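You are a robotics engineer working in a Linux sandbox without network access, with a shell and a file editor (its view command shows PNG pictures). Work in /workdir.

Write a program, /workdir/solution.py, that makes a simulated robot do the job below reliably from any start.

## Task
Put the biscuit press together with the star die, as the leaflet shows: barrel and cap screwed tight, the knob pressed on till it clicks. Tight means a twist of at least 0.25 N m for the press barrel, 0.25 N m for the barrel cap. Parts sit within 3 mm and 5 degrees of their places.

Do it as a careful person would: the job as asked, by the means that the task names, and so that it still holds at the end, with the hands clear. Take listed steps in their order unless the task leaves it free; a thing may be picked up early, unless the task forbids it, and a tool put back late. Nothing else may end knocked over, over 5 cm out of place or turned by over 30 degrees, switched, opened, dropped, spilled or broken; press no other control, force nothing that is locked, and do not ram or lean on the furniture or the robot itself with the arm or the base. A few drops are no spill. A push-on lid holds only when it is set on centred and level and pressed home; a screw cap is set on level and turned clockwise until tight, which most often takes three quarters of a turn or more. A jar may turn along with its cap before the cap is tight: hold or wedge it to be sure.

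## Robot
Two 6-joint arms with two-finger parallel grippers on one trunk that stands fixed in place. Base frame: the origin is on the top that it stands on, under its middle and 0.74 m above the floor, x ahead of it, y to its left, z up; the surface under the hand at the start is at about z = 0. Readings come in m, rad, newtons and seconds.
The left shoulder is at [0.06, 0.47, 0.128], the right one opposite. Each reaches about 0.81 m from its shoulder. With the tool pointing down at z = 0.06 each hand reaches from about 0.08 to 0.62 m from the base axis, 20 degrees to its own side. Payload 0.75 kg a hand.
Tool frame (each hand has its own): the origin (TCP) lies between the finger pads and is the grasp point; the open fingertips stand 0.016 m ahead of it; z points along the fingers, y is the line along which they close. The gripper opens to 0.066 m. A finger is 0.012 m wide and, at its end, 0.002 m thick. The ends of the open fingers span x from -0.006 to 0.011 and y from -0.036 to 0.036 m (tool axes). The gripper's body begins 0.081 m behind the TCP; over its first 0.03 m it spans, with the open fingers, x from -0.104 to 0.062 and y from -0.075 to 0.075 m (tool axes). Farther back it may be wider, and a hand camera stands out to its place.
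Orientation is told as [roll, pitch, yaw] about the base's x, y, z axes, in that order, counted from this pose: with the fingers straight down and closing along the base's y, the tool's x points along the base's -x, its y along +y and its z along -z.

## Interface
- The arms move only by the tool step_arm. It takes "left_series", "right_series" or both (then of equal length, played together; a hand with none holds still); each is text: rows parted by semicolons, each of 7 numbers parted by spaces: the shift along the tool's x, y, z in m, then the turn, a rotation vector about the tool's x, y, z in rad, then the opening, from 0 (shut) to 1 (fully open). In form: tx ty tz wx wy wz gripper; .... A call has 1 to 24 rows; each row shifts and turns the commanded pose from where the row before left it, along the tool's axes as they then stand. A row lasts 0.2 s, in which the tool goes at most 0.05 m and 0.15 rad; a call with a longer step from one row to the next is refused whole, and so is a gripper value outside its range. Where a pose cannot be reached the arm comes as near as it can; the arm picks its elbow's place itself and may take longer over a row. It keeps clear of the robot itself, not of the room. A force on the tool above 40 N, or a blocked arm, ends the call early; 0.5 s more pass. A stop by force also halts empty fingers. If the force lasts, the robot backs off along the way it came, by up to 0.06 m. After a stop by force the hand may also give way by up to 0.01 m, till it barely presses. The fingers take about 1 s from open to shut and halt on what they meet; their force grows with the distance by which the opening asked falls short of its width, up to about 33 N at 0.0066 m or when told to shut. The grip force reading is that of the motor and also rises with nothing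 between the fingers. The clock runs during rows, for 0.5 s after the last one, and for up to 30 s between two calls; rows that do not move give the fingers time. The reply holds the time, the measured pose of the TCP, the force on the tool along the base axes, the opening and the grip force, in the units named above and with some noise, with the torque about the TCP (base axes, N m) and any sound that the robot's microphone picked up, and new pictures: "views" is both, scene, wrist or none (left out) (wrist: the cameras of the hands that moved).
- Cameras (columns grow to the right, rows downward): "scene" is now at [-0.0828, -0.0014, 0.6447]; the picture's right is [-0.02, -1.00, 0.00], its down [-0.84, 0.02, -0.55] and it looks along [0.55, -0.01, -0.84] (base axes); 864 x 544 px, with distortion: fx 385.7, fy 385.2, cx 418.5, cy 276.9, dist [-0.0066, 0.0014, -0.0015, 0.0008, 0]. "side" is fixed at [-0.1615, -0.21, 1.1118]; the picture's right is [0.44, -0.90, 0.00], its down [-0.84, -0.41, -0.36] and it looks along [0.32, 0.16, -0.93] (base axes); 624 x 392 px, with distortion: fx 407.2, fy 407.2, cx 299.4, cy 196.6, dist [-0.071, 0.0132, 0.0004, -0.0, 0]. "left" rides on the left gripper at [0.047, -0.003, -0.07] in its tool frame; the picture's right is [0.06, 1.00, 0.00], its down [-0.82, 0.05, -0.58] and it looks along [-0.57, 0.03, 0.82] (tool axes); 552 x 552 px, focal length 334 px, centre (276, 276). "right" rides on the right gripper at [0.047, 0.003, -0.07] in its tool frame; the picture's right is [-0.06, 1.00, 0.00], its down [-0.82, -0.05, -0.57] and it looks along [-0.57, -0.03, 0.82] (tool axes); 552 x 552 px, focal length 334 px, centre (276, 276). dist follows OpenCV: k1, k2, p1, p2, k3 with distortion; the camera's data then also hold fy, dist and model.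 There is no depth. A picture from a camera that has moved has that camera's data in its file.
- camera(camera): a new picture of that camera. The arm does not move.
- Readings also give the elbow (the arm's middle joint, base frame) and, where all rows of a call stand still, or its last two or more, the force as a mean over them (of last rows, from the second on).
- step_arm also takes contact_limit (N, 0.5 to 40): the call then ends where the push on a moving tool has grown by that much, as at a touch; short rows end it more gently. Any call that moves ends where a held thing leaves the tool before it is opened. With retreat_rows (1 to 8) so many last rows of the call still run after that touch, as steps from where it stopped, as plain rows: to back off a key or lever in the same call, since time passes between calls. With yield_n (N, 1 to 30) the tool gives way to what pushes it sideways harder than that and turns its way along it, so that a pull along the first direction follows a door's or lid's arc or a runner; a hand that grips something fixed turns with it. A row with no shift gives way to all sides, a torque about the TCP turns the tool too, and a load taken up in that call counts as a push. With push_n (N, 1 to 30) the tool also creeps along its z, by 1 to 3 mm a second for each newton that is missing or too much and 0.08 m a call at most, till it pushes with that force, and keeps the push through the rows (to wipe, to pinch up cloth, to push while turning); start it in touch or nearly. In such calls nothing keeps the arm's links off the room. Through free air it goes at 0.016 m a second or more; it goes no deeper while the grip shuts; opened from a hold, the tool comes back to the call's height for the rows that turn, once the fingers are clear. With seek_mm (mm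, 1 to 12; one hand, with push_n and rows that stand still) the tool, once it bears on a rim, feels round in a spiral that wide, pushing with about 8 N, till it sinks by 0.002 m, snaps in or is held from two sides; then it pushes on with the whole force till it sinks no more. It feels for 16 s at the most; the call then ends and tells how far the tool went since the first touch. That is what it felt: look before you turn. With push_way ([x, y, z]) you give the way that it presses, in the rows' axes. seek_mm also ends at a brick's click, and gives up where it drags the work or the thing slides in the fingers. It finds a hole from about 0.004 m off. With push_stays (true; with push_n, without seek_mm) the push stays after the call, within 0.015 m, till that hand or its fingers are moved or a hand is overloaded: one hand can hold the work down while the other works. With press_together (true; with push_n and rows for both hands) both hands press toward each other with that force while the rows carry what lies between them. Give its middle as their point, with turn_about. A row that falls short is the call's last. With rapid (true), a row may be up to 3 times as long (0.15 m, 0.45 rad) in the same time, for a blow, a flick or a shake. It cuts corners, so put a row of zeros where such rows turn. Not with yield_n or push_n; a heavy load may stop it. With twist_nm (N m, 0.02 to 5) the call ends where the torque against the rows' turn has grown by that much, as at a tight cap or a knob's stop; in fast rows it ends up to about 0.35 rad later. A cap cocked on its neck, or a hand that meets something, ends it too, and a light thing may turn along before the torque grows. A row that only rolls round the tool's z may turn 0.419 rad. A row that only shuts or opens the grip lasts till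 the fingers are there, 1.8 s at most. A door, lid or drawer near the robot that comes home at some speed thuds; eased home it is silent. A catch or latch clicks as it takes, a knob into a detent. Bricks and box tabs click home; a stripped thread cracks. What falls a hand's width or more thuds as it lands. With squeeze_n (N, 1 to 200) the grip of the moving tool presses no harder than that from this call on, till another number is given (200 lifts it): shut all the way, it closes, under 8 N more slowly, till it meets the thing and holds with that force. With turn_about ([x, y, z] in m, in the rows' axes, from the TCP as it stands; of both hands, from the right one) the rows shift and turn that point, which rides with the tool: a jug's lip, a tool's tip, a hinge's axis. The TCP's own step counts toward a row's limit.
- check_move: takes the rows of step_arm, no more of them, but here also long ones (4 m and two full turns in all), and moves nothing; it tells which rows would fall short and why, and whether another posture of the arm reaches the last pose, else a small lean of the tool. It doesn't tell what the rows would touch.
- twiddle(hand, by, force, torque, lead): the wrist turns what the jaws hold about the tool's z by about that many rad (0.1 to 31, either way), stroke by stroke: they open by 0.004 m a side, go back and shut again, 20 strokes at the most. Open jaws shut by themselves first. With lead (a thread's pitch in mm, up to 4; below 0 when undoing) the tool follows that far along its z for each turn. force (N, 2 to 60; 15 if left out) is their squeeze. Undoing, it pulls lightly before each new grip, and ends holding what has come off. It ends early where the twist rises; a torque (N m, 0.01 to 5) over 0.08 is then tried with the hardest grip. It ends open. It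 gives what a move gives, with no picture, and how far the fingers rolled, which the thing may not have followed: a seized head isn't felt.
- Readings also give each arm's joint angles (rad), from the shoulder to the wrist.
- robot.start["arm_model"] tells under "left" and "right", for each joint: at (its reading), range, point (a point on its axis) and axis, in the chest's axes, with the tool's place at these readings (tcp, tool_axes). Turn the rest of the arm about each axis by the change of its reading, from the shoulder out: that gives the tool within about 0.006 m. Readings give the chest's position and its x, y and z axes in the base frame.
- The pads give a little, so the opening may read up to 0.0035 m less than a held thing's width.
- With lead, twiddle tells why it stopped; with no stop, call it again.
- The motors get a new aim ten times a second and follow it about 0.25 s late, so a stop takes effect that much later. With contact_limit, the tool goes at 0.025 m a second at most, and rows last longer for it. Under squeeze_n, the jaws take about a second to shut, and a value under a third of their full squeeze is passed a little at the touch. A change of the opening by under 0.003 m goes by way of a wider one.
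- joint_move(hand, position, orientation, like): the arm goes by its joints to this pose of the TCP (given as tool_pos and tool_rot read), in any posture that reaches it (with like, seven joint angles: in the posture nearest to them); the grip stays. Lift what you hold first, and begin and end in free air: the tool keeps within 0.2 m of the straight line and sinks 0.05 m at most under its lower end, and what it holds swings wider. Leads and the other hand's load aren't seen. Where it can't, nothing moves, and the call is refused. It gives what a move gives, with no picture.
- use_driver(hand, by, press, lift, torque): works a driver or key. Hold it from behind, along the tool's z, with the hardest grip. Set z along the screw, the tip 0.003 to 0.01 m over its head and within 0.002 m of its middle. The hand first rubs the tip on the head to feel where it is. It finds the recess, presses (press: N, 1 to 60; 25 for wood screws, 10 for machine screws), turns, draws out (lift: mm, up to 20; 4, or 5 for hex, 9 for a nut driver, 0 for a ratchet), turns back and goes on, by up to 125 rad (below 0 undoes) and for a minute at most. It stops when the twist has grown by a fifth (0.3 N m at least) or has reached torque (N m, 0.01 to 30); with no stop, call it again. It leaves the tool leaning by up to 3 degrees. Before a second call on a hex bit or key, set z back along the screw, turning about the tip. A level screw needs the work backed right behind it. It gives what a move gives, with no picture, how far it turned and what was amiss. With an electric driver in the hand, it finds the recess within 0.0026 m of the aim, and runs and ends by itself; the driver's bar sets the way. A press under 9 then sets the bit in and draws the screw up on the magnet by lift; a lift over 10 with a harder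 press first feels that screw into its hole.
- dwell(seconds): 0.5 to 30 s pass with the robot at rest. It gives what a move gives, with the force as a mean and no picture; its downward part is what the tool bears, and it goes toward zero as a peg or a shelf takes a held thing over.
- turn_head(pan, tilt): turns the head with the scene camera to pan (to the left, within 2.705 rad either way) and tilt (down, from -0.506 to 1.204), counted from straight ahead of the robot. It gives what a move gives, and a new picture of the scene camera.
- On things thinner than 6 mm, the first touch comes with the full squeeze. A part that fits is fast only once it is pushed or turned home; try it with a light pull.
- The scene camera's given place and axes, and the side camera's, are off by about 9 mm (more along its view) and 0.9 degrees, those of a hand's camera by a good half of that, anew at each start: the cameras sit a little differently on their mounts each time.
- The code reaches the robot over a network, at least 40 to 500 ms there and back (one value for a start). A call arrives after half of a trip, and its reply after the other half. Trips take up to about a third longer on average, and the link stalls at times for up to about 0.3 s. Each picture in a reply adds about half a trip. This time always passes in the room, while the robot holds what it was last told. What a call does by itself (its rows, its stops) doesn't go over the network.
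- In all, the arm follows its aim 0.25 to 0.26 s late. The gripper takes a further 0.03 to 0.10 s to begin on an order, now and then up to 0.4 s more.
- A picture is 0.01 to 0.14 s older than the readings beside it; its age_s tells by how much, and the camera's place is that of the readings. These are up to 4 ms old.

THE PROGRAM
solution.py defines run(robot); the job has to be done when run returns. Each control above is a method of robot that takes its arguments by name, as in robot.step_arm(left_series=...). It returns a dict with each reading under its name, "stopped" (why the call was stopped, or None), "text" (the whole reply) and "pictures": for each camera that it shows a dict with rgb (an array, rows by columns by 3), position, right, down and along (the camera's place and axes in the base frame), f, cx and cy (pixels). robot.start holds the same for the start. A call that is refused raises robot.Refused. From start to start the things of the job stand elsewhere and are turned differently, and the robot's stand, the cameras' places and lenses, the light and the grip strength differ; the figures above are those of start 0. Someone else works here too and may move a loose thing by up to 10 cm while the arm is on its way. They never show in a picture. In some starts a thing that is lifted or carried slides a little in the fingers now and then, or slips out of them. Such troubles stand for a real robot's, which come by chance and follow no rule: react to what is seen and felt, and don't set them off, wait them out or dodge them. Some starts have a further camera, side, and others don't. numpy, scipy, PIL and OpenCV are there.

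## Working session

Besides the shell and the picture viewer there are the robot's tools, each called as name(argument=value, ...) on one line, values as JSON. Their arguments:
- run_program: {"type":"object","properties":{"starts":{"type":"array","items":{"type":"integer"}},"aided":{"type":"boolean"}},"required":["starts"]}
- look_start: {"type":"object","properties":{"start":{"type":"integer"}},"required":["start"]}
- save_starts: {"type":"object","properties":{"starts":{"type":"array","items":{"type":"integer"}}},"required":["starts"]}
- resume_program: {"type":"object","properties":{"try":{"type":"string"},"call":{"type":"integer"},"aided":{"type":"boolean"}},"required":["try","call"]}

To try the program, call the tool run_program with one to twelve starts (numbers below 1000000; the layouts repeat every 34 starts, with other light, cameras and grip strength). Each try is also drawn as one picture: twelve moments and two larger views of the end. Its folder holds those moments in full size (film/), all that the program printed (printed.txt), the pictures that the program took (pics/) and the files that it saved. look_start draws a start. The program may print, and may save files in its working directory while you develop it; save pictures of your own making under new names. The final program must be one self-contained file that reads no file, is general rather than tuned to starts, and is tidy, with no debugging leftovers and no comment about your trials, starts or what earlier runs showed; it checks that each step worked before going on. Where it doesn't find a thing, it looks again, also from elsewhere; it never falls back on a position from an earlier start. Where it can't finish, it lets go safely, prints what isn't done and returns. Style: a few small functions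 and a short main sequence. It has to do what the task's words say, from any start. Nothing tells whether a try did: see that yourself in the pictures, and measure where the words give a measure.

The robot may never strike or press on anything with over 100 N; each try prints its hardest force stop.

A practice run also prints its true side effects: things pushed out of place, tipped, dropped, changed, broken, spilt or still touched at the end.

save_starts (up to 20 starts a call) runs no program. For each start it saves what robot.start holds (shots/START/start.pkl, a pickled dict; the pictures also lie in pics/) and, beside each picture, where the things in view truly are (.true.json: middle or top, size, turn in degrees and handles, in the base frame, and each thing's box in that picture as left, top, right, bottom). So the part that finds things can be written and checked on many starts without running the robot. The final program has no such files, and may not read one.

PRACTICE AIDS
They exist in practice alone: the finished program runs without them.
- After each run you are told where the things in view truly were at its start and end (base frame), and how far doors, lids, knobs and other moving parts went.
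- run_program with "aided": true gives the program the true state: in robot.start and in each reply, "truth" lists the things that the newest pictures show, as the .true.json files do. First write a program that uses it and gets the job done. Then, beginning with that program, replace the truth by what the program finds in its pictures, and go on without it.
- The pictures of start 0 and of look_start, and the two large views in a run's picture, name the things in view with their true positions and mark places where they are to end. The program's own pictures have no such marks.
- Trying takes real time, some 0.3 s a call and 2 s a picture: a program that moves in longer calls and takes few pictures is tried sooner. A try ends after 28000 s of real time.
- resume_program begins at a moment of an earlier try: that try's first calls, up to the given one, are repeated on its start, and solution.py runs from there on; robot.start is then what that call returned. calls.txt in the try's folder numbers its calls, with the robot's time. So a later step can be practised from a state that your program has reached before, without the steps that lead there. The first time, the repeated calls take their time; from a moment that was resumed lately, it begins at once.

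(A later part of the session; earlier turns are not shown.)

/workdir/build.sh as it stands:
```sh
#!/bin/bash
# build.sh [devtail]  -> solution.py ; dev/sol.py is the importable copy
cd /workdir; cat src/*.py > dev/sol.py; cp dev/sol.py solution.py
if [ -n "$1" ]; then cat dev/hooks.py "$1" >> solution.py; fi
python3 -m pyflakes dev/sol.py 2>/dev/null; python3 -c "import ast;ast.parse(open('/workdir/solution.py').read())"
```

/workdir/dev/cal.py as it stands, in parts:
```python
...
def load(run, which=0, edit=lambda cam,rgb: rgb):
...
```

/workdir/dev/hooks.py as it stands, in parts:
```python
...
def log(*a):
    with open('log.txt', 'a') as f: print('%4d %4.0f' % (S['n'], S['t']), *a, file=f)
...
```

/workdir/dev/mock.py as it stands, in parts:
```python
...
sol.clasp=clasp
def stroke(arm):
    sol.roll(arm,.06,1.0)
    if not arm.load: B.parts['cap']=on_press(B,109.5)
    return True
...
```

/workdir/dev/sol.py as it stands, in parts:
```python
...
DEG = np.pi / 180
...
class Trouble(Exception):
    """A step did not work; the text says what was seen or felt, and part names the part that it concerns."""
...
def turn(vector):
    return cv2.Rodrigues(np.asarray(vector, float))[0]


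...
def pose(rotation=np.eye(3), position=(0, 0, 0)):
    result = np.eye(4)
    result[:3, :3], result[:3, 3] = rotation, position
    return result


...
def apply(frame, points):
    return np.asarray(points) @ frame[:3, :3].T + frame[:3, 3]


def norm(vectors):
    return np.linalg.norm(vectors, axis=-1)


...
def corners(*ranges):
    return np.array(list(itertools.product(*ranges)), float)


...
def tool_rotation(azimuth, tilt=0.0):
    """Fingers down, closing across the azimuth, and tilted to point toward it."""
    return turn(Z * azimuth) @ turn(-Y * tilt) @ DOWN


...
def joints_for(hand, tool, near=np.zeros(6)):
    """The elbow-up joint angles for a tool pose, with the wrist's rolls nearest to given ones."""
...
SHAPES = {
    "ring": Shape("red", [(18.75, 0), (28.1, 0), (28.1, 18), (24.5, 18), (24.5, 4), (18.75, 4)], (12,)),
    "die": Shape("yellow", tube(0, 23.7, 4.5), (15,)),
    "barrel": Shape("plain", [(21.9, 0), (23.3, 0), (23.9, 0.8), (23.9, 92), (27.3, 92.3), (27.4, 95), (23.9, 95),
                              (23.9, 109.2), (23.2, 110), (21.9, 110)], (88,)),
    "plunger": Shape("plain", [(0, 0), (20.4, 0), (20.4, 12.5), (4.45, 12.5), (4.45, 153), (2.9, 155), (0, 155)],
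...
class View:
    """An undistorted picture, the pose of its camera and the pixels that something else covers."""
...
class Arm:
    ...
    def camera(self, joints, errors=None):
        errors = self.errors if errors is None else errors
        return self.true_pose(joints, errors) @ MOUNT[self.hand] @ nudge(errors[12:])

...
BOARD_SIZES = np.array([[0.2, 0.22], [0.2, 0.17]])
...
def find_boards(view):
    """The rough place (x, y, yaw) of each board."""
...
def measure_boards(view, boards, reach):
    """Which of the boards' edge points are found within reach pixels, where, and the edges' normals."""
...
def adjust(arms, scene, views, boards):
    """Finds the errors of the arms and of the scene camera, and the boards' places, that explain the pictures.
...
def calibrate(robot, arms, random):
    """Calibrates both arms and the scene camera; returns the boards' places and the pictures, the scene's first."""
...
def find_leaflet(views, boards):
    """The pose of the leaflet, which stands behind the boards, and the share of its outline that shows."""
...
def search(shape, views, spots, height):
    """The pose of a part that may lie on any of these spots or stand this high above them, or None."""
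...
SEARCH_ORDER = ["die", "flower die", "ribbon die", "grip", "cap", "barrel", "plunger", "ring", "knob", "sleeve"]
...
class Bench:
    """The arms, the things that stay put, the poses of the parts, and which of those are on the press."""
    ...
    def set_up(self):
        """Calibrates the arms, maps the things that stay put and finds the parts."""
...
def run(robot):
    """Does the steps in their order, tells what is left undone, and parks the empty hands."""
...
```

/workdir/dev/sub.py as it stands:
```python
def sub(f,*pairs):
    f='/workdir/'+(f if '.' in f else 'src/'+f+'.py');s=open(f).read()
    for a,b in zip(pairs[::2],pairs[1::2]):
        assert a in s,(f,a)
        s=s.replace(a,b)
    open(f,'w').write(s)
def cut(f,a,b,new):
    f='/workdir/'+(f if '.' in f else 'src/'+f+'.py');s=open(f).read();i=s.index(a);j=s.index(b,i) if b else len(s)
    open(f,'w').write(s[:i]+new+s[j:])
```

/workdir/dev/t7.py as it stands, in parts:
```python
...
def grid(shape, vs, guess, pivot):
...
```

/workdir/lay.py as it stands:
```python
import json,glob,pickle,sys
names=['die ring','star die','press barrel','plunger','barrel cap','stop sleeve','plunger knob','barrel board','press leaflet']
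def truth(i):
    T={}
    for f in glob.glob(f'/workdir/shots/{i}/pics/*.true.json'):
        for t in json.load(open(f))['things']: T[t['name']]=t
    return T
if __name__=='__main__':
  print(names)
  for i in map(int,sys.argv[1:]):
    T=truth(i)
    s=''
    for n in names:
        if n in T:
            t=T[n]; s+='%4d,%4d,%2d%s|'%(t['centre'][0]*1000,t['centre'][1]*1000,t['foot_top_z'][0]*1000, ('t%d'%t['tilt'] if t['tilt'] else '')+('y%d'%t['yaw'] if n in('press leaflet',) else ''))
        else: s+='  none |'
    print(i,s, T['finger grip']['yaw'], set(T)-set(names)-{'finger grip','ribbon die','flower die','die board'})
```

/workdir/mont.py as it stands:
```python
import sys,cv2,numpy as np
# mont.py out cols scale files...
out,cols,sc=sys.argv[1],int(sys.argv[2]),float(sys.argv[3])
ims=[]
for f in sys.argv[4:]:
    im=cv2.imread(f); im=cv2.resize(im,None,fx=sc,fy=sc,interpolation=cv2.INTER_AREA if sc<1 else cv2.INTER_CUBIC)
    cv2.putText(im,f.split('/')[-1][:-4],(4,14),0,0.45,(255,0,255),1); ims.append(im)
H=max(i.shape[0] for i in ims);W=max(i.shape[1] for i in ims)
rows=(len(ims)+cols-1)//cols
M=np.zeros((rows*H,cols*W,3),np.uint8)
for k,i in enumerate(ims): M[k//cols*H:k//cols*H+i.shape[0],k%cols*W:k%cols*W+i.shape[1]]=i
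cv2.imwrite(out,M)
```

save_starts(starts=[1000,1001,1002,1003,1004,1005,1006,1007,1008,1009,1010,1011,1012,1013,1014,1015,1016,1017,1018,1019])

```text
shots/1000: start.pkl, pics/000_scene.true.json, pics/000_right.true.json, pics/000_left.true.json, pics/000_side.true.json
shots/1001: start.pkl, pics/000_scene.true.json, pics/000_right.true.json, pics/000_left.true.json, pics/000_side.true.json
shots/1002: start.pkl, pics/000_scene.true.json, pics/000_right.true.json, pics/000_left.true.json, pics/000_side.true.json
shots/1003: start.pkl, pics/000_scene.true.json, pics/000_right.true.json, pics/000_left.true.json, pics/000_side.true.json
shots/1004: start.pkl, pics/000_scene.true.json, pics/000_right.true.json, pics/000_left.true.json, pics/000_side.true.json
shots/1005: start.pkl, pics/000_scene.true.json, pics/000_right.true.json, pics/000_left.true.json, pics/000_side.true.json
shots/1006: start.pkl, pics/000_scene.true.json, pics/000_right.true.json, pics/000_left.true.json, pics/000_side.true.json
shots/1007: start.pkl, pics/000_scene.true.json, pics/000_right.true.json, pics/000_left.true.json, pics/000_side.true.json
shots/1008: start.pkl, pics/000_scene.true.json, pics/000_right.true.json, pics/000_left.true.json, pics/000_side.true.json
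shots/1009: start.pkl, pics/000_scene.true.json, pics/000_right.true.json, pics/000_left.true.json, pics/000_side.true.json
shots/1010: start.pkl, pics/000_scene.true.json, pics/000_right.true.json, pics/000_left.true.json, pics/000_side.true.json
shots/1011: start.pkl, pics/000_scene.true.json, pics/000_right.true.json, pics/000_left.true.json, pics/000_side.true.json
shots/1012: start.pkl, pics/000_scene.true.json, pics/000_right.true.json, pics/000_left.true.json, pics/000_side.true.json
shots/1013: start.pkl, pics/000_scene.true.json, pics/000_right.true.json, pics/000_left.true.json, pics/000_side.true.json
shots/1014: start.pkl, pics/000_scene.true.json, pics/000_right.true.json, pics/000_left.true.json, pics/000_side.true.json
shots/1015: start.pkl, pics/000_scene.true.json, pics/000_right.true.json, pics/000_left.true.json, pics/000_side.true.json
shots/1016: start.pkl, pics/000_scene.true.json, pics/000_right.true.json, pics/000_left.true.json, pics/000_side.true.json
shots/1017: start.pkl, pics/000_scene.true.json, pics/000_right.true.json, pics/000_left.true.json, pics/000_side.true.json
shots/1018: start.pkl, pics/000_scene.true.json, pics/000_right.true.json, pics/000_left.true.json, pics/000_side.true.json
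shots/1019: start.pkl, pics/000_scene.true.json, pics/000_right.true.json, pics/000_left.true.json, pics/000_side.true.json
```

save_starts(starts=[1020,1021,1022,1023,1024,1025,1026,1027,1028,1029,1030,1031,1032,1033,1034,1035,1036,1037,1038,1039])

```text
shots/1020: start.pkl, pics/000_scene.true.json, pics/000_right.true.json, pics/000_left.true.json, pics/000_side.true.json
shots/1021: start.pkl, pics/000_scene.true.json, pics/000_right.true.json, pics/000_left.true.json, pics/000_side.true.json
shots/1022: start.pkl, pics/000_scene.true.json, pics/000_right.true.json, pics/000_left.true.json, pics/000_side.true.json
shots/1023: start.pkl, pics/000_scene.true.json, pics/000_right.true.json, pics/000_left.true.json, pics/000_side.true.json
shots/1024: start.pkl, pics/000_scene.true.json, pics/000_right.true.json, pics/000_left.true.json, pics/000_side.true.json
shots/1025: start.pkl, pics/000_scene.true.json, pics/000_right.true.json, pics/000_left.true.json, pics/000_side.true.json
shots/1026: start.pkl, pics/000_scene.true.json, pics/000_right.true.json, pics/000_left.true.json, pics/000_side.true.json
shots/1027: start.pkl, pics/000_scene.true.json, pics/000_right.true.json, pics/000_left.true.json, pics/000_side.true.json
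shots/1028: start.pkl, pics/000_scene.true.json, pics/000_right.true.json, pics/000_left.true.json, pics/000_side.true.json
shots/1029: start.pkl, pics/000_scene.true.json, pics/000_right.true.json, pics/000_left.true.json, pics/000_side.true.json
shots/1030: start.pkl, pics/000_scene.true.json, pics/000_right.true.json, pics/000_left.true.json, pics/000_side.true.json
shots/1031: start.pkl, pics/000_scene.true.json, pics/000_right.true.json, pics/000_left.true.json, pics/000_side.true.json
shots/1032: start.pkl, pics/000_scene.true.json, pics/000_right.true.json, pics/000_left.true.json, pics/000_side.true.json
shots/1033: start.pkl, pics/000_scene.true.json, pics/000_right.true.json, pics/000_left.true.json, pics/000_side.true.json
shots/1034: start.pkl, pics/000_scene.true.json, pics/000_right.true.json, pics/000_left.true.json, pics/000_side.true.json
shots/1035: start.pkl, pics/000_scene.true.json, pics/000_right.true.json, pics/000_left.true.json, pics/000_side.true.json
shots/1036: start.pkl, pics/000_scene.true.json, pics/000_right.true.json, pics/000_left.true.json, pics/000_side.true.json
shots/1037: start.pkl, pics/000_scene.true.json, pics/000_right.true.json, pics/000_left.true.json, pics/000_side.true.json
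shots/1038: start.pkl, pics/000_scene.true.json, pics/000_right.true.json, pics/000_left.true.json, pics/000_side.true.json
shots/1039: start.pkl, pics/000_scene.true.json, pics/000_right.true.json, pics/000_left.true.json, pics/000_side.true.json
```

save_starts(starts=[1040,1041,1042,1043,1044,1045,1046,1047,1048,1049,1050,1051,1052,1053,1054,1055,1056,1057,1058,1059])

```text
shots/1040: start.pkl, pics/000_scene.true.json, pics/000_right.true.json, pics/000_left.true.json, pics/000_side.true.json
shots/1041: start.pkl, pics/000_scene.true.json, pics/000_right.true.json, pics/000_left.true.json, pics/000_side.true.json
shots/1042: start.pkl, pics/000_scene.true.json, pics/000_right.true.json, pics/000_left.true.json, pics/000_side.true.json
shots/1043: start.pkl, pics/000_scene.true.json, pics/000_right.true.json, pics/000_left.true.json, pics/000_side.true.json
shots/1044: start.pkl, pics/000_scene.true.json, pics/000_right.true.json, pics/000_left.true.json, pics/000_side.true.json
shots/1045: start.pkl, pics/000_scene.true.json, pics/000_right.true.json, pics/000_left.true.json, pics/000_side.true.json
shots/1046: start.pkl, pics/000_scene.true.json, pics/000_right.true.json, pics/000_left.true.json, pics/000_side.true.json
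shots/1047: start.pkl, pics/000_scene.true.json, pics/000_right.true.json, pics/000_left.true.json, pics/000_side.true.json
shots/1048: start.pkl, pics/000_scene.true.json, pics/000_right.true.json, pics/000_left.true.json, pics/000_side.true.json
shots/1049: start.pkl, pics/000_scene.true.json, pics/000_right.true.json, pics/000_left.true.json, pics/000_side.true.json
shots/1050: start.pkl, pics/000_scene.true.json, pics/000_right.true.json, pics/000_left.true.json, pics/000_side.true.json
shots/1051: start.pkl, pics/000_scene.true.json, pics/000_right.true.json, pics/000_left.true.json, pics/000_side.true.json
shots/1052: start.pkl, pics/000_scene.true.json, pics/000_right.true.json, pics/000_left.true.json, pics/000_side.true.json
shots/1053: start.pkl, pics/000_scene.true.json, pics/000_right.true.json, pics/000_left.true.json, pics/000_side.true.json
shots/1054: start.pkl, pics/000_scene.true.json, pics/000_right.true.json, pics/000_left.true.json, pics/000_side.true.json
shots/1055: start.pkl, pics/000_scene.true.json, pics/000_right.true.json, pics/000_left.true.json, pics/000_side.true.json
shots/1056: start.pkl, pics/000_scene.true.json, pics/000_right.true.json, pics/000_left.true.json, pics/000_side.true.json
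shots/1057: start.pkl, pics/000_scene.true.json, pics/000_right.true.json, pics/000_left.true.json, pics/000_side.true.json
shots/1058: start.pkl, pics/000_scene.true.json, pics/000_right.true.json, pics/000_left.true.json, pics/000_side.true.json
shots/1059: start.pkl, pics/000_scene.true.json, pics/000_right.true.json, pics/000_left.true.json, pics/000_side.true.json
```

save_starts(starts=[1060,1061,1062,1063,1064,1065,1066,1067,1068,1069,1070,1071,1072,1073,1074,1075,1076,1077,1078,1079])

```text
shots/1060: start.pkl, pics/000_scene.true.json, pics/000_right.true.json, pics/000_left.true.json, pics/000_side.true.json
shots/1061: start.pkl, pics/000_scene.true.json, pics/000_right.true.json, pics/000_left.true.json, pics/000_side.true.json
shots/1062: start.pkl, pics/000_scene.true.json, pics/000_right.true.json, pics/000_left.true.json, pics/000_side.true.json
shots/1063: start.pkl, pics/000_scene.true.json, pics/000_right.true.json, pics/000_left.true.json, pics/000_side.true.json
shots/1064: start.pkl, pics/000_scene.true.json, pics/000_right.true.json, pics/000_left.true.json, pics/000_side.true.json
shots/1065: start.pkl, pics/000_scene.true.json, pics/000_right.true.json, pics/000_left.true.json, pics/000_side.true.json
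shots/1066: start.pkl, pics/000_scene.true.json, pics/000_right.true.json, pics/000_left.true.json, pics/000_side.true.json
shots/1067: start.pkl, pics/000_scene.true.json, pics/000_right.true.json, pics/000_left.true.json, pics/000_side.true.json
shots/1068: start.pkl, pics/000_scene.true.json, pics/000_right.true.json, pics/000_left.true.json, pics/000_side.true.json
shots/1069: start.pkl, pics/000_scene.true.json, pics/000_right.true.json, pics/000_left.true.json, pics/000_side.true.json
shots/1070: start.pkl, pics/000_scene.true.json, pics/000_right.true.json, pics/000_left.true.json, pics/000_side.true.json
shots/1071: start.pkl, pics/000_scene.true.json, pics/000_right.true.json, pics/000_left.true.json, pics/000_side.true.json
shots/1072: start.pkl, pics/000_scene.true.json, pics/000_right.true.json, pics/000_left.true.json, pics/000_side.true.json
shots/1073: start.pkl, pics/000_scene.true.json, pics/000_right.true.json, pics/000_left.true.json, pics/000_side.true.json
shots/1074: start.pkl, pics/000_scene.true.json, pics/000_right.true.json, pics/000_left.true.json, pics/000_side.true.json
shots/1075: start.pkl, pics/000_scene.true.json, pics/000_right.true.json, pics/000_left.true.json, pics/000_side.true.json
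shots/1076: start.pkl, pics/000_scene.true.json, pics/000_right.true.json, pics/000_left.true.json, pics/000_side.true.json
shots/1077: start.pkl, pics/000_scene.true.json, pics/000_right.true.json, pics/000_left.true.json, pics/000_side.true.json
shots/1078: start.pkl, pics/000_scene.true.json, pics/000_right.true.json, pics/000_left.true.json, pics/000_side.true.json
shots/1079: start.pkl, pics/000_scene.true.json, pics/000_right.true.json, pics/000_left.true.json, pics/000_side.true.json
```

save_starts(starts=[1080,1081,1082,1083,1084,1085,1086,1087,1088,1089,1090,1091,1092,1093,1094,1095,1096,1097,1098,1099])

```text
shots/1080: start.pkl, pics/000_scene.true.json, pics/000_right.true.json, pics/000_left.true.json, pics/000_side.true.json
shots/1081: start.pkl, pics/000_scene.true.json, pics/000_right.true.json, pics/000_left.true.json, pics/000_side.true.json
shots/1082: start.pkl, pics/000_scene.true.json, pics/000_right.true.json, pics/000_left.true.json, pics/000_side.true.json
shots/1083: start.pkl, pics/000_scene.true.json, pics/000_right.true.json, pics/000_left.true.json, pics/000_side.true.json
shots/1084: start.pkl, pics/000_scene.true.json, pics/000_right.true.json, pics/000_left.true.json, pics/000_side.true.json
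shots/1085: start.pkl, pics/000_scene.true.json, pics/000_right.true.json, pics/000_left.true.json, pics/000_side.true.json
shots/1086: start.pkl, pics/000_scene.true.json, pics/000_right.true.json, pics/000_left.true.json, pics/000_side.true.json
shots/1087: start.pkl, pics/000_scene.true.json, pics/000_right.true.json, pics/000_left.true.json, pics/000_side.true.json
shots/1088: start.pkl, pics/000_scene.true.json, pics/000_right.true.json, pics/000_left.true.json, pics/000_side.true.json
shots/1089: start.pkl, pics/000_scene.true.json, pics/000_right.true.json, pics/000_left.true.json, pics/000_side.true.json
shots/1090: start.pkl, pics/000_scene.true.json, pics/000_right.true.json, pics/000_left.true.json, pics/000_side.true.json
shots/1091: start.pkl, pics/000_scene.true.json, pics/000_right.true.json, pics/000_left.true.json, pics/000_side.true.json
shots/1092: start.pkl, pics/000_scene.true.json, pics/000_right.true.json, pics/000_left.true.json, pics/000_side.true.json
shots/1093: start.pkl, pics/000_scene.true.json, pics/000_right.true.json, pics/000_left.true.json, pics/000_side.true.json
shots/1094: start.pkl, pics/000_scene.true.json, pics/000_right.true.json, pics/000_left.true.json, pics/000_side.true.json
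shots/1095: start.pkl, pics/000_scene.true.json, pics/000_right.true.json, pics/000_left.true.json, pics/000_side.true.json
shots/1096: start.pkl, pics/000_scene.true.json, pics/000_right.true.json, pics/000_left.true.json, pics/000_side.true.json
shots/1097: start.pkl, pics/000_scene.true.json, pics/000_right.true.json, pics/000_left.true.json, pics/000_side.true.json
shots/1098: start.pkl, pics/000_scene.true.json, pics/000_right.true.json, pics/000_left.true.json, pics/000_side.true.json
shots/1099: start.pkl, pics/000_scene.true.json, pics/000_right.true.json, pics/000_left.true.json, pics/000_side.true.json
```

```bash
cd /workdir && df -h . | tail -1 && cat > dev/expo.py <<'E'
import glob, numpy as np, cv2, re
rows=[];seen=set()
for f in sorted(glob.glob('runs/*/pics/000_scene.png'))+sorted(glob.glob('shots/*/pics/000_scene.png')):
    k=int(re.search(r'(?:start|shots/)(\d+)',f).group(1))
    if k in seen: continue
    seen.add(k); out=[k]
    for cam in ('scene','left','right'):
        im=cv2.imread(f.replace('scene',cam))
        out+= [(im.max(-1)>=252).mean(), np.percentile(im[...,1],70)]
    rows.append(out)
rows=np.array(rows); print(len(rows))
np.set_printoptions(precision=2,suppress=True,linewidth=150)
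for c,n in ((2,'scene'),(4,'left'),(6,'right')):
    o=np.argsort(-rows[:,c]); print(n,'bright',[(int(r[0]),int(r[c]),round(r[c-1],2)) for r in rows[o[:7]]]); print(n,'dark',[(int(r[0]),int(r[c])) for r in rows[o[::-1][:6]]])
print(np.percentile(rows[:,[2,4,6]],[0,5,25,50,75,95,100],axis=0))
E
python3 dev/expo.py | sed 's/np.float64//g'
```

```text
/dev/vda        252G  9.1G   73G  12% /
213
scene bright [(209, 254, (0.5)), (1027, 250, (0.38)), (37, 229, (0.15)), (1091, 226, (0.19)), (36, 224, (0.22)), (1021, 222, (0.04)), (1060, 218, (0.1))]
scene dark [(1047, 126), (16, 142), (24, 144), (120, 150), (33, 152), (66, 152)]
left bright [(105, 238, (0.31)), (64, 230, (0.29)), (55, 229, (0.18)), (1049, 223, (0.23)), (1014, 222, (0.16)), (1031, 222, (0.16)), (1061, 221, (0.1))]
left dark [(33, 132), (1004, 135), (1034, 135), (56, 136), (1022, 139), (1041, 142)]
right bright [(59, 254, (0.34)), (206, 245, (0.41)), (36, 237, (0.35)), (48, 236, (0.28)), (1014, 230, (0.3)), (67, 228, (0.19)), (1000, 227, (0.26))]
right dark [(1065, 65), (15, 120), (114, 123), (106, 133), (109, 136), (13, 137)]
[[126.  132.   65. ]
 [157.  147.2 150.8]
 [171.  165.  169. ]
 [184.  176.  185. ]
 [197.  188.  199. ]
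 [214.  216.8 223.4]
 [254.  238.  254. ]]
```

```bash
cd /workdir; python3 mont.py v/expo.png 4 0.55 shots/1027/pics/000_scene.png shots/1091/pics/000_scene.png shots/1047/pics/000_scene.png runs/052_start209/pics/000_scene.png shots/1065/pics/000_right.png shots/1049/pics/000_left.png shots/1014/pics/000_right.png runs/051_start206/pics/000_right.png; cmp solution.py dev/sol.py && echo same
```

```text
same
```

View /workdir/v/expo.png

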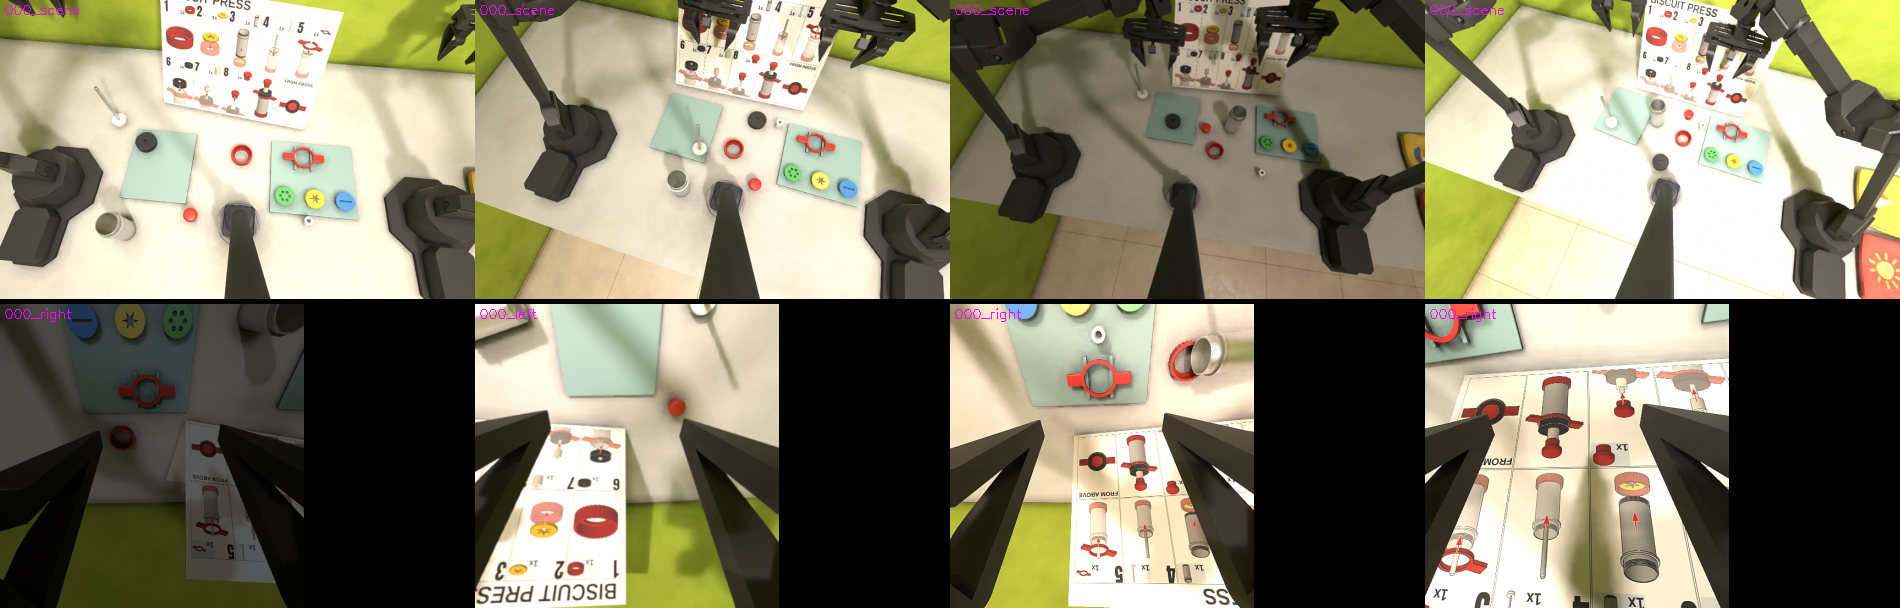

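```bash
cd /workdir && cp -r src dev/src_052 && cp dev/sol.py dev/sol_052.py && python3 - <<'E'
import sys; sys.path.insert(0,'dev')
from sub import sub
sub('c_vision', '''    """An undistorted picture, the pose of its camera and the pixels that something else covers."""''',
'''    """An undistorted picture, brightened if dark, the pose of its camera and the pixels that something covers."""''',
'''        self.rgb = cv2.GaussianBlur(rgb.astype(np.float32), (0, 0), 0.7)
''','''        gain = max(1.0, 160 / (float(np.percentile(rgb[..., 1], 90)) + 1))
        self.rgb = cv2.GaussianBlur(rgb.astype(np.float32), (0, 0), 0.7) * gain
''')
sub('f_calibrate', '''    """Higher on the boards than on the table, and not a number on things of other colours."""''',
'''    """Higher on the boards than on the table, also where glare fades them, and not a number on other colours."""''',
'''    teal = np.log(green / red)
''','''    teal = np.log(green / red) * np.interp(green, (225, 260), (1, 2.5)).astype(np.float32)
''')
E
./build.sh; cat > dev/cal2.py <<'E'
import sys; sys.path.insert(0,'/workdir/dev')
from cal import *
np.set_printoptions(precision=1,suppress=True,linewidth=160)
def expose(stops,rng=np.random.default_rng(0)):
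    def f(rgb):
        lin=(rgb/255.)**2.2*2.**stops
        return np.clip(255*np.clip(lin,0,1)**(1/2.2)+(rng.normal(0,1.2,rgb.shape) if stops<0 else 0)+.5,0,255).astype(np.uint8)
    return f
def go(run,cams=(),stops=0,full=False):
    arms,scene,views=load(run,0,lambda c,rgb: expose(stops)(rgb) if c in cams else rgb)
    b0=find_boards(scene); b,m=adjust(arms,scene,views,b0)
    n=[sum(measure_boards(v,b,3)[0].sum() for v in vs) for vs in views+[[scene]]]
    allv=[scene]+[v for p in zip(*views) for v in p]
    L,s=find_leaflet(allv,b)
    T=[a.camera(joints_for(a.hand,pose(tool_rotation(0),[.17,0,.12])))[:3,3]*1e3 for a in arms]
    print(run,cams,stops,'p70',[int(np.percentile(v.rgb[...,1],70)) for v in (views[0][3],views[1][3],scene)],'miss',np.array(m)*100,'n',np.array(n),'b',b[:,:2].ravel()*1e3,'leaf',L[:2,3]*1e3,'%.2f'%s,'T',T[0],T[1],flush=True)
    if full:
        sol.calibrate=lambda *a:(b,allv)
        class R: start={}
        B=Bench(R()); B.arms=arms; B.set_up()
        print('   ',{k:(apply(p,SHAPES[k].middle)*1e3).round().astype(int).tolist() for k,p in B.parts.items()},flush=True)
if __name__=='__main__':
    go('052_start209',full=True)
    r='052_start213'
    go(r)
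    for st in (1,1.5,2,2.5,-3.3,-4.3): go(r,('scene',),st)
    for st in (1,1.5,2,2.5,-3.3,-4.3): go(r,('left',),st)
E
export OMP_NUM_THREADS=1; timeout 560 python3 dev/cal2.py
```

```text
052_start209 () 0 p70 [174, 182, 254] miss [12.4  8.5 10.5] n [722 518  70] b [ 237.8 -182.4  237.4  227.5] leaf [364.3  25.4] 0.87 T [133.1   6.8 180.6] [116.9   1.5 194.7]
    {'die': [177, -183, 18], 'flower die': [177, -108, 18], 'ribbon die': [178, -258, 18], 'grip': [287, -157, 19], 'cap': [99, 49, 8], 'barrel': [245, 110, 55], 'plunger': [183, 263, 86], 'ring': [209, 0, 9], 'knob': [303, 7, 14], 'sleeve': [275, -51, 12]}
052_start213 () 0 p70 [156, 202, 195] miss [12.9  7.6  5.5] n [734 516  76] b [ 343.1 -185.   341.3  219.5] leaf [474.5  70.8] 0.91 T [125.5  -2.6 198. ] [121.    5.3 186.8]
052_start213 ('scene',) 1 p70 [156, 202, 254] miss [11.   7.4  inf] n [504 386  36] b [ 341.5  241.5  342.2 -162.1] leaf [473.5  98.4] 0.62 T [124.2  -4.9 197.5] [120.5   3.5 186.7]
052_start213 ('scene',) 1.5 p70 [156, 202, 254] miss [13.1  7.5  inf] n [734 516  13] b [ 343.9 -185.6  342.1  219. ] leaf [403.5  62.3] 0.32 T [126.2  -3.1 198. ] [121.8   4.7 186.8]
052_start213 ('scene',) 2 p70 [156, 202, 254] miss [ inf 12.2  inf] n [ 32 151   3] b [ 206.  -186.2  441.5 -158.3] leaf [461.4  22.6] 0.38 T [119.1  -2.6 198.5] [124.1   6.4 188.3]
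052_start213 ('scene',) 2.5 p70 [156, 202, 254] miss [ inf 13.8  inf] n [ 40 148   0] b [ 209.  -188.2  444.4 -162.9] leaf [447.5   4. ] 0.44 T [117.2  -2.8 199.6] [130.8   5.9 188.3]
052_start213 ('scene',) -3.3 p70 [156, 202, 139] miss [12.9  7.6 13. ] n [734 516  76] b [ 343.1 -185.   341.3  219.4] leaf [474.5  70.7] 0.91 T [125.5  -2.7 198. ] [121.    5.2 186.8]
052_start213 ('scene',) -4.3 p70 [156, 202, 139] miss [12.9  7.5 14.6] n [734 516  75] b [ 343.1 -185.   341.3  219.4] leaf [474.5  70.7] 0.89 T [125.5  -2.7 198. ] [121.    5.2 186.8]
052_start213 ('left',) 1 p70 [214, 202, 195] miss [18.8  7.2  5.7] n [729 516  76] b [ 343.3 -185.   341.6  219.8] leaf [474.8  71. ] 0.87 T [125.4  -2.1 197.8] [121.2   5.3 186.8]
052_start213 ('left',) 1.5 p70 [250, 202, 195] miss [20.3  7.4  5.7] n [455 516  76] b [ 342.9 -185.2  340.7  220. ] leaf [474.1  71. ] 0.83 T [125.9  -2.7 200. ] [120.6   4.7 187. ]
052_start213 ('left',) 2 p70 [254, 202, 195] miss [24.3  7.5  7. ] n [141 516  76] b [ 343.2 -185.4  341.4  218.9] leaf [474.7  70.4] 0.72 T [126.1  -3.3 201.2] [121.1   4.9 186.7]
052_start213 ('left',) 2.5 p70 [254, 202, 195] miss [89.8  7.6  8. ] n [ 53 516  76] b [ 335.  -174.5  322.6  230. ] leaf [459.8  84.7] 0.70 T [135.   -9.6 192.7] [108.    9.9 186.9]
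052_start213 ('left',) -3.3 p70 [134, 202, 195] miss [20.1  7.5  5.6] n [732 516  76] b [ 343.1 -185.   341.3  219.5] leaf [474.5  70.8] 0.90 T [125.5  -2.6 198.1] [121.    5.2 186.8]
052_start213 ('left',) -4.3 p70 [132, 202, 195] miss [25.6  7.6  5.5] n [732 516  76] b [ 343.2 -185.   341.4  219.4] leaf [474.6  70.8] 0.91 T [125.6  -2.6 198.2] [121.1   5.4 186.8]
```

```bash
cd /workdir && python3 - <<'E'
import sys; sys.path.insert(0,'dev')
from sub import sub, cut
cut('f_calibrate','    window, boards = corners(','def board_edges','''    window, yaws = corners(*[np.arange(-45, 46) * 0.004] * 2, [0]).reshape(91, 91, 3), np.arange(-30, 31, 3) * DEG
    peaks = []
    for size in BOARD_SIZES:
        outsides = [(abs(window @ turn(Z * yaw))[..., :2] - size / 2).max(-1) for yaw in yaws]
        scores = np.array([cv2.filter2D(plan, -1, -np.sign(out) * (abs(out) < 0.024), borderType=cv2.BORDER_CONSTANT)
                           for out in outsides])
        best = scores.max(0)
        peak = (best == cv2.dilate(best, np.ones((15, 15)))) & (best > best.max() / 4)
        peaks.append(np.c_[best[peak], grid[peak][:, :2], yaws[scores.argmax(0)[peak]]])
    pairs = [np.array(pair) for pair in itertools.product(*peaks) if norm(np.subtract(*pair)[1:3]) > 0.18]
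    if not pairs:
        raise Trouble("the boards are not to be seen")
    return max(pairs, key=lambda pair: pair[:, 0].sum())[:, 1:]


''')
E
./build.sh; cat > dev/cal3.py <<'E'
import sys; sys.path.insert(0,'/workdir/dev')
from cal2 import *
import sol_052 as old, pickle
def truth(k):
    t={}
    for kk in [k%34]+[j for j in range(1000,1100) if j%34==k%34]:
        for f in glob.glob(f'/workdir/shots/{kk}/pics/*.true.json'):
            d=json.load(open(f)); d=d if isinstance(d,list) else d.get('things',d.get('truth'))
            for x in d: t[x['name']]=x
    return np.array([t[n]['centre'][:2] for n in ('die board','barrel board')])
seen={}
for r in sorted(glob.glob('/workdir/runs/0[45]*_start*')):
    k=int(r.split('start')[1]); fs=sorted(f for f in glob.glob(r+'/pics/0[01]?_scene.png') if '000_' not in f)
    if fs: seen[k]=fs[0]
print(len(seen))
if __name__=='__main__':
  ks=sorted(seen)[int(sys.argv[1])::int(sys.argv[2])]
  for level in (None,255,290):
    bad={'old':[],'new':[]}
    for k in ks:
        p=pic(seen[k]); T=truth(k)
        if level:
            p['rgb']=expose(max(0,2.2*np.log2(level/np.percentile(p['rgb'][...,1],70))))(p['rgb']) if k!=209 else p['rgb']
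        for n,m in (('old',old),('new',sol)):
            try: e=norm(m.find_boards(m.View(p))[:,:2]-T).max()
            except Trouble: e=9
            if e>.035: bad[n].append((k,round(float(e),2)))
    print(level,len(ks),bad,flush=True)
E
export OMP_NUM_THREADS=1; nproc; for i in 0 1; do timeout 560 python3 dev/cal3.py $i 2 > v/c3_$i.txt 2>&1 & done; wait; cut -c1-700 v/c3_*.txt
```

```text
1
78
None 39 {'old': [], 'new': []}
255 39 {'old': [], 'new': []}
290 39 {'old': [(41, 0.43), (63, 0.44), (65, 0.44), (81, 0.37), (107, 0.44)], 'new': [(81, 0.36)]}
78
None 39 {'old': [], 'new': []}
255 39 {'old': [(213, 0.42)], 'new': []}
290 39 {'old': [(40, 0.13), (50, 0.42), (68, 0.42), (84, 0.42), (91, 0.37), (203, 0.36), (205, 0.05)], 'new': [(40, 0.13)]}
```

```bash
cd /workdir && python3 - <<'E'
import sys; sys.path.insert(0,'dev')
from sub import sub, cut
sub('f_calibrate','def calibrate(robot, arms, random):','def calibrate(robot, arms, gaze, random):',
'robot.turn_head(pan=0.0, tilt=1.13)','robot.turn_head(pan=gaze[0], tilt=gaze[1])')
sub('h_bench','''        self.robot, self.random = robot, np.random.default_rng(0)
''','''        self.robot, self.random, self.gazes = robot, np.random.default_rng(0), itertools.cycle(GAZES)
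''','calibrate(self.robot, self.arms, self.random)','calibrate(self.robot, self.arms, next(self.gazes), self.random)',
'''FALLEN = 10 * DEG
''','''GAZES = [(0.0, 1.13), (0.1, 1.05), (-0.1, 1.2)]  # the head's pan and tilt
FALLEN = 10 * DEG
''')
E
./build.sh; cat > dev/cal4.py <<'E'
import sys; sys.path.insert(0,'/workdir/dev')
from cal2 import *
from cal3 import truth
NAMES={'ring': 'die ring', 'die': 'star die', 'barrel': 'press barrel', 'plunger': 'plunger', 'grip': 'finger grip', 'cap': 'barrel cap', 'sleeve': 'stop sleeve', 'knob': 'plunger knob','flower die':'flower die','ribbon die':'ribbon die','leaf':'press leaflet'}
def things(k):
    t={}
    for kk in [k%34]+[j for j in range(1000,1100) if j%34==k%34]:
        for f in glob.glob(f'/workdir/shots/{kk}/pics/*.true.json'):
            d=json.load(open(f)); d=d if isinstance(d,list) else d.get('things',d.get('truth'))
            for x in d: t[x['name']]=np.array(x['centre'])
    return t
def test(run,cam,level,full):
    k=int(run.split('start')[1]); T=things(k)
    _,s,v=load(run); base=np.percentile(s.rgb[...,1],70) if cam=='scene' else np.median([np.percentile(x.rgb[...,1],70) for x in v[cam=='right']])
    ex=expose(2.2*np.log2(level/base))
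    arms,scene,views=load(run,0,lambda c,rgb: ex(rgb) if c==cam else rgb)
    b,m=adjust(arms,scene,views,find_boards(scene)); n=[sum(measure_boards(v,b,3)[0].sum() for v in vs) for vs in views+[[scene]]]
    allv=[scene]+[v for p in zip(*views) for v in p]; L,s=find_leaflet(allv,b); off=np.r_[(b[:,:2]-truth(k)).mean(0),0]
    out=''
    if full and s>.5:
        sol.calibrate=lambda *a:(b,allv)
        class R: start={}
        B=Bench(R()); B.arms=arms; B.set_up()
        out={n:(None if n not in B.parts else int(1e3*norm(apply(B.parts[n],SHAPES[n].middle)-off-T[NAMES[n]]))) for n in SEARCH_ORDER}
        out={n:e for n,e in out.items() if e is None or e>5} or 'all ok'
    print(k,cam,level,'miss',np.array(m)*100,'n',np.array(n),'off',off[:2]*1e3,'leaf %.2f'%s,(L[:2,3]-off[:2]-T['press leaflet'][:2])*1e3,out,flush=True)
if __name__=='__main__':
    for r in sys.argv[4:]: test(r,sys.argv[1],int(sys.argv[2]),int(sys.argv[3]))
E
export OMP_NUM_THREADS=1; timeout 570 python3 dev/cal4.py scene 285 1 051_start20{0,1,2,3,4,5,6,7,8} 052_start21{0,1,2,7}
```

```text
78
200 scene 285 miss [8.4 7.7 8.2] n [718 613  76] off [0.4 1. ] leaf 0.83 [-96.    8.9] all ok
201 scene 285 miss [11.1 10.6 14.2] n [791 552  76] off [-4.5 -2. ] leaf 0.85 [-95.9   2.8] all ok
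202 scene 285 miss [ 8.7 10.3 10.4] n [702 683  77] off [3.6 0.5] leaf 0.67 [-99.3  -2.1] all ok
203 scene 285 miss [12.8 10.  13.6] n [680 677  59] off [4.1 3.2] leaf 0.89 [-96.3   2.7] all ok
204 scene 285 miss [11.   7.7  inf] n [747 502  28] off [-1.8  1.6] leaf 0.65 [-92.5  -9.4] all ok
205 scene 285 miss [ 8.8  7.7 20.9] n [787 620  42] off [-0.3  0.4] leaf 0.89 [-96.9  -2.4] all ok
206 scene 285 miss [11.2 13.  13.9] n [699 566  77] off [-3.3 -1.2] leaf 0.89 [-96.5   5.2] all ok
207 scene 285 miss [11.1 10.  19.3] n [812 661  74] off [3.1 1.9] leaf 0.85 [-96.2  -4.6] all ok
208 scene 285 miss [11.7 10.4  inf] n [621 625  38] off [3.7 0.4] leaf 0.90 [-96.5  -5.8] all ok
210 scene 285 miss [ 9.3  9.3 16.4] n [693 685  49] off [1.5 4. ] leaf 0.86 [-96.4   4.7] {'cap': 6}
211 scene 285 miss [ 8.2  9.3 15.9] n [648 664  66] off [1.6 1.6] leaf 0.86 [-95.7  11.8] all ok
212 scene 285 miss [11.9  9.  15. ] n [718 664  65] off [-2.6  1.8] leaf 0.87 [-96.6   4.7] all ok
217 scene 285 miss [11.7  9.2 10.8] n [756 718  76] off [ 0.3 -0.2] leaf 0.89 [-95.  -14.2] all ok
```

```bash
cd /workdir && python3 - <<'E'
import sys; sys.path.insert(0,'dev')
from sub import sub, cut
sub('f_calibrate','if len(miss) > 40 else','if len(miss) > 20 else')
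E
./build.sh
export OMP_NUM_THREADS=1; timeout 570 sh -c 'python3 dev/cal4.py left 265 1 051_start20{0,2} 2>/dev/null; python3 dev/cal4.py left 265 1 051_start200 051_start202 051_start204 052_start217; python3 dev/cal4.py right 60 1 051_start201 051_start205 052_start217; python3 dev/cal4.py scene 55 1 051_start203 051_start206 052_start217'
```

```text
78
200 left 265 miss [17.3  8.3  5.6] n [692 613  74] off [0.2 0.8] leaf 0.83 [-96.    9.4] all ok
202 left 265 miss [20.3 10.4  8. ] n [524 683  77] off [3.9 0.2] leaf 0.64 [-99.1  -2.1] all ok
78
200 left 265 miss [17.3  8.3  5.6] n [692 613  74] off [0.2 0.8] leaf 0.83 [-96.    9.4] all ok
202 left 265 miss [20.3 10.4  8. ] n [524 683  77] off [3.9 0.2] leaf 0.64 [-99.1  -2.1] all ok
204 left 265 miss [26.4  8.   6.1] n [529 502  70] off [-1.9  1.8] leaf 0.83 [-95.8  -9.1] all ok
217 left 265 miss [24.7  9.4  7.1] n [689 718  77] off [ 0.  -0.3] leaf 0.80 [-94.8 -14. ] all ok
78
201 right 60 miss [11.3 17.7  6.7] n [791 550  77] off [-4.4 -2. ] leaf 0.85 [-95.9   2.7] all ok
205 right 60 miss [ 8.8 18.5  7.4] n [787 618  76] off [-0.1  0.2] leaf 0.91 [-97.   -2.4] all ok
217 right 60 miss [11.7 19.1  7.3] n [756 706  77] off [ 0.3 -0.3] leaf 0.91 [-94.7 -14.2] all ok
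78
203 scene 55 miss [12.7 10.  15.3] n [680 677  79] off [4.  3.2] leaf 0.90 [-96.3   2.8] all ok
206 scene 55 miss [11.2 12.9 23.7] n [699 566  75] off [-3.2 -1.3] leaf 0.91 [-96.5   5.2] all ok
217 scene 55 miss [11.7  9.2 15.9] n [756 718  78] off [ 0.3 -0.3] leaf 0.91 [-94.6 -14.2] all ok
```

```bash
cd /workdir && sed -i '/^COLOURS/,/^FOUND/ s/, 300\]/, 999]/g' src/g_survey.py && sed -i 's/^def stroke(arm):/def stroke(arm, name):/' dev/mock.py && ./build.sh dev/none.py && sed -n '/^COLOURS/,/^FOUND/p' solution.py
```

```text
COLOURS = {  # lower and upper bounds of log(red / green), log(blue / green) and the brightest channel
    "red": ([0.4, -0.6, 0], [3, 0.3, 999]), "yellow": ([-0.15, -4, 120], [0.45, -0.45, 999]),
    "green": ([-3, -3, 60], [-0.28, -0.33, 999]), "blue": ([-3, 0.1, 60], [0, 3, 999]),
    "black": ([-0.3, -0.5, 0], [0.35, 0.3, 125]), "plain": ([-0.3, -0.5, 40], [0.35, 0.2, 999])}
FOUND = 0.5
```

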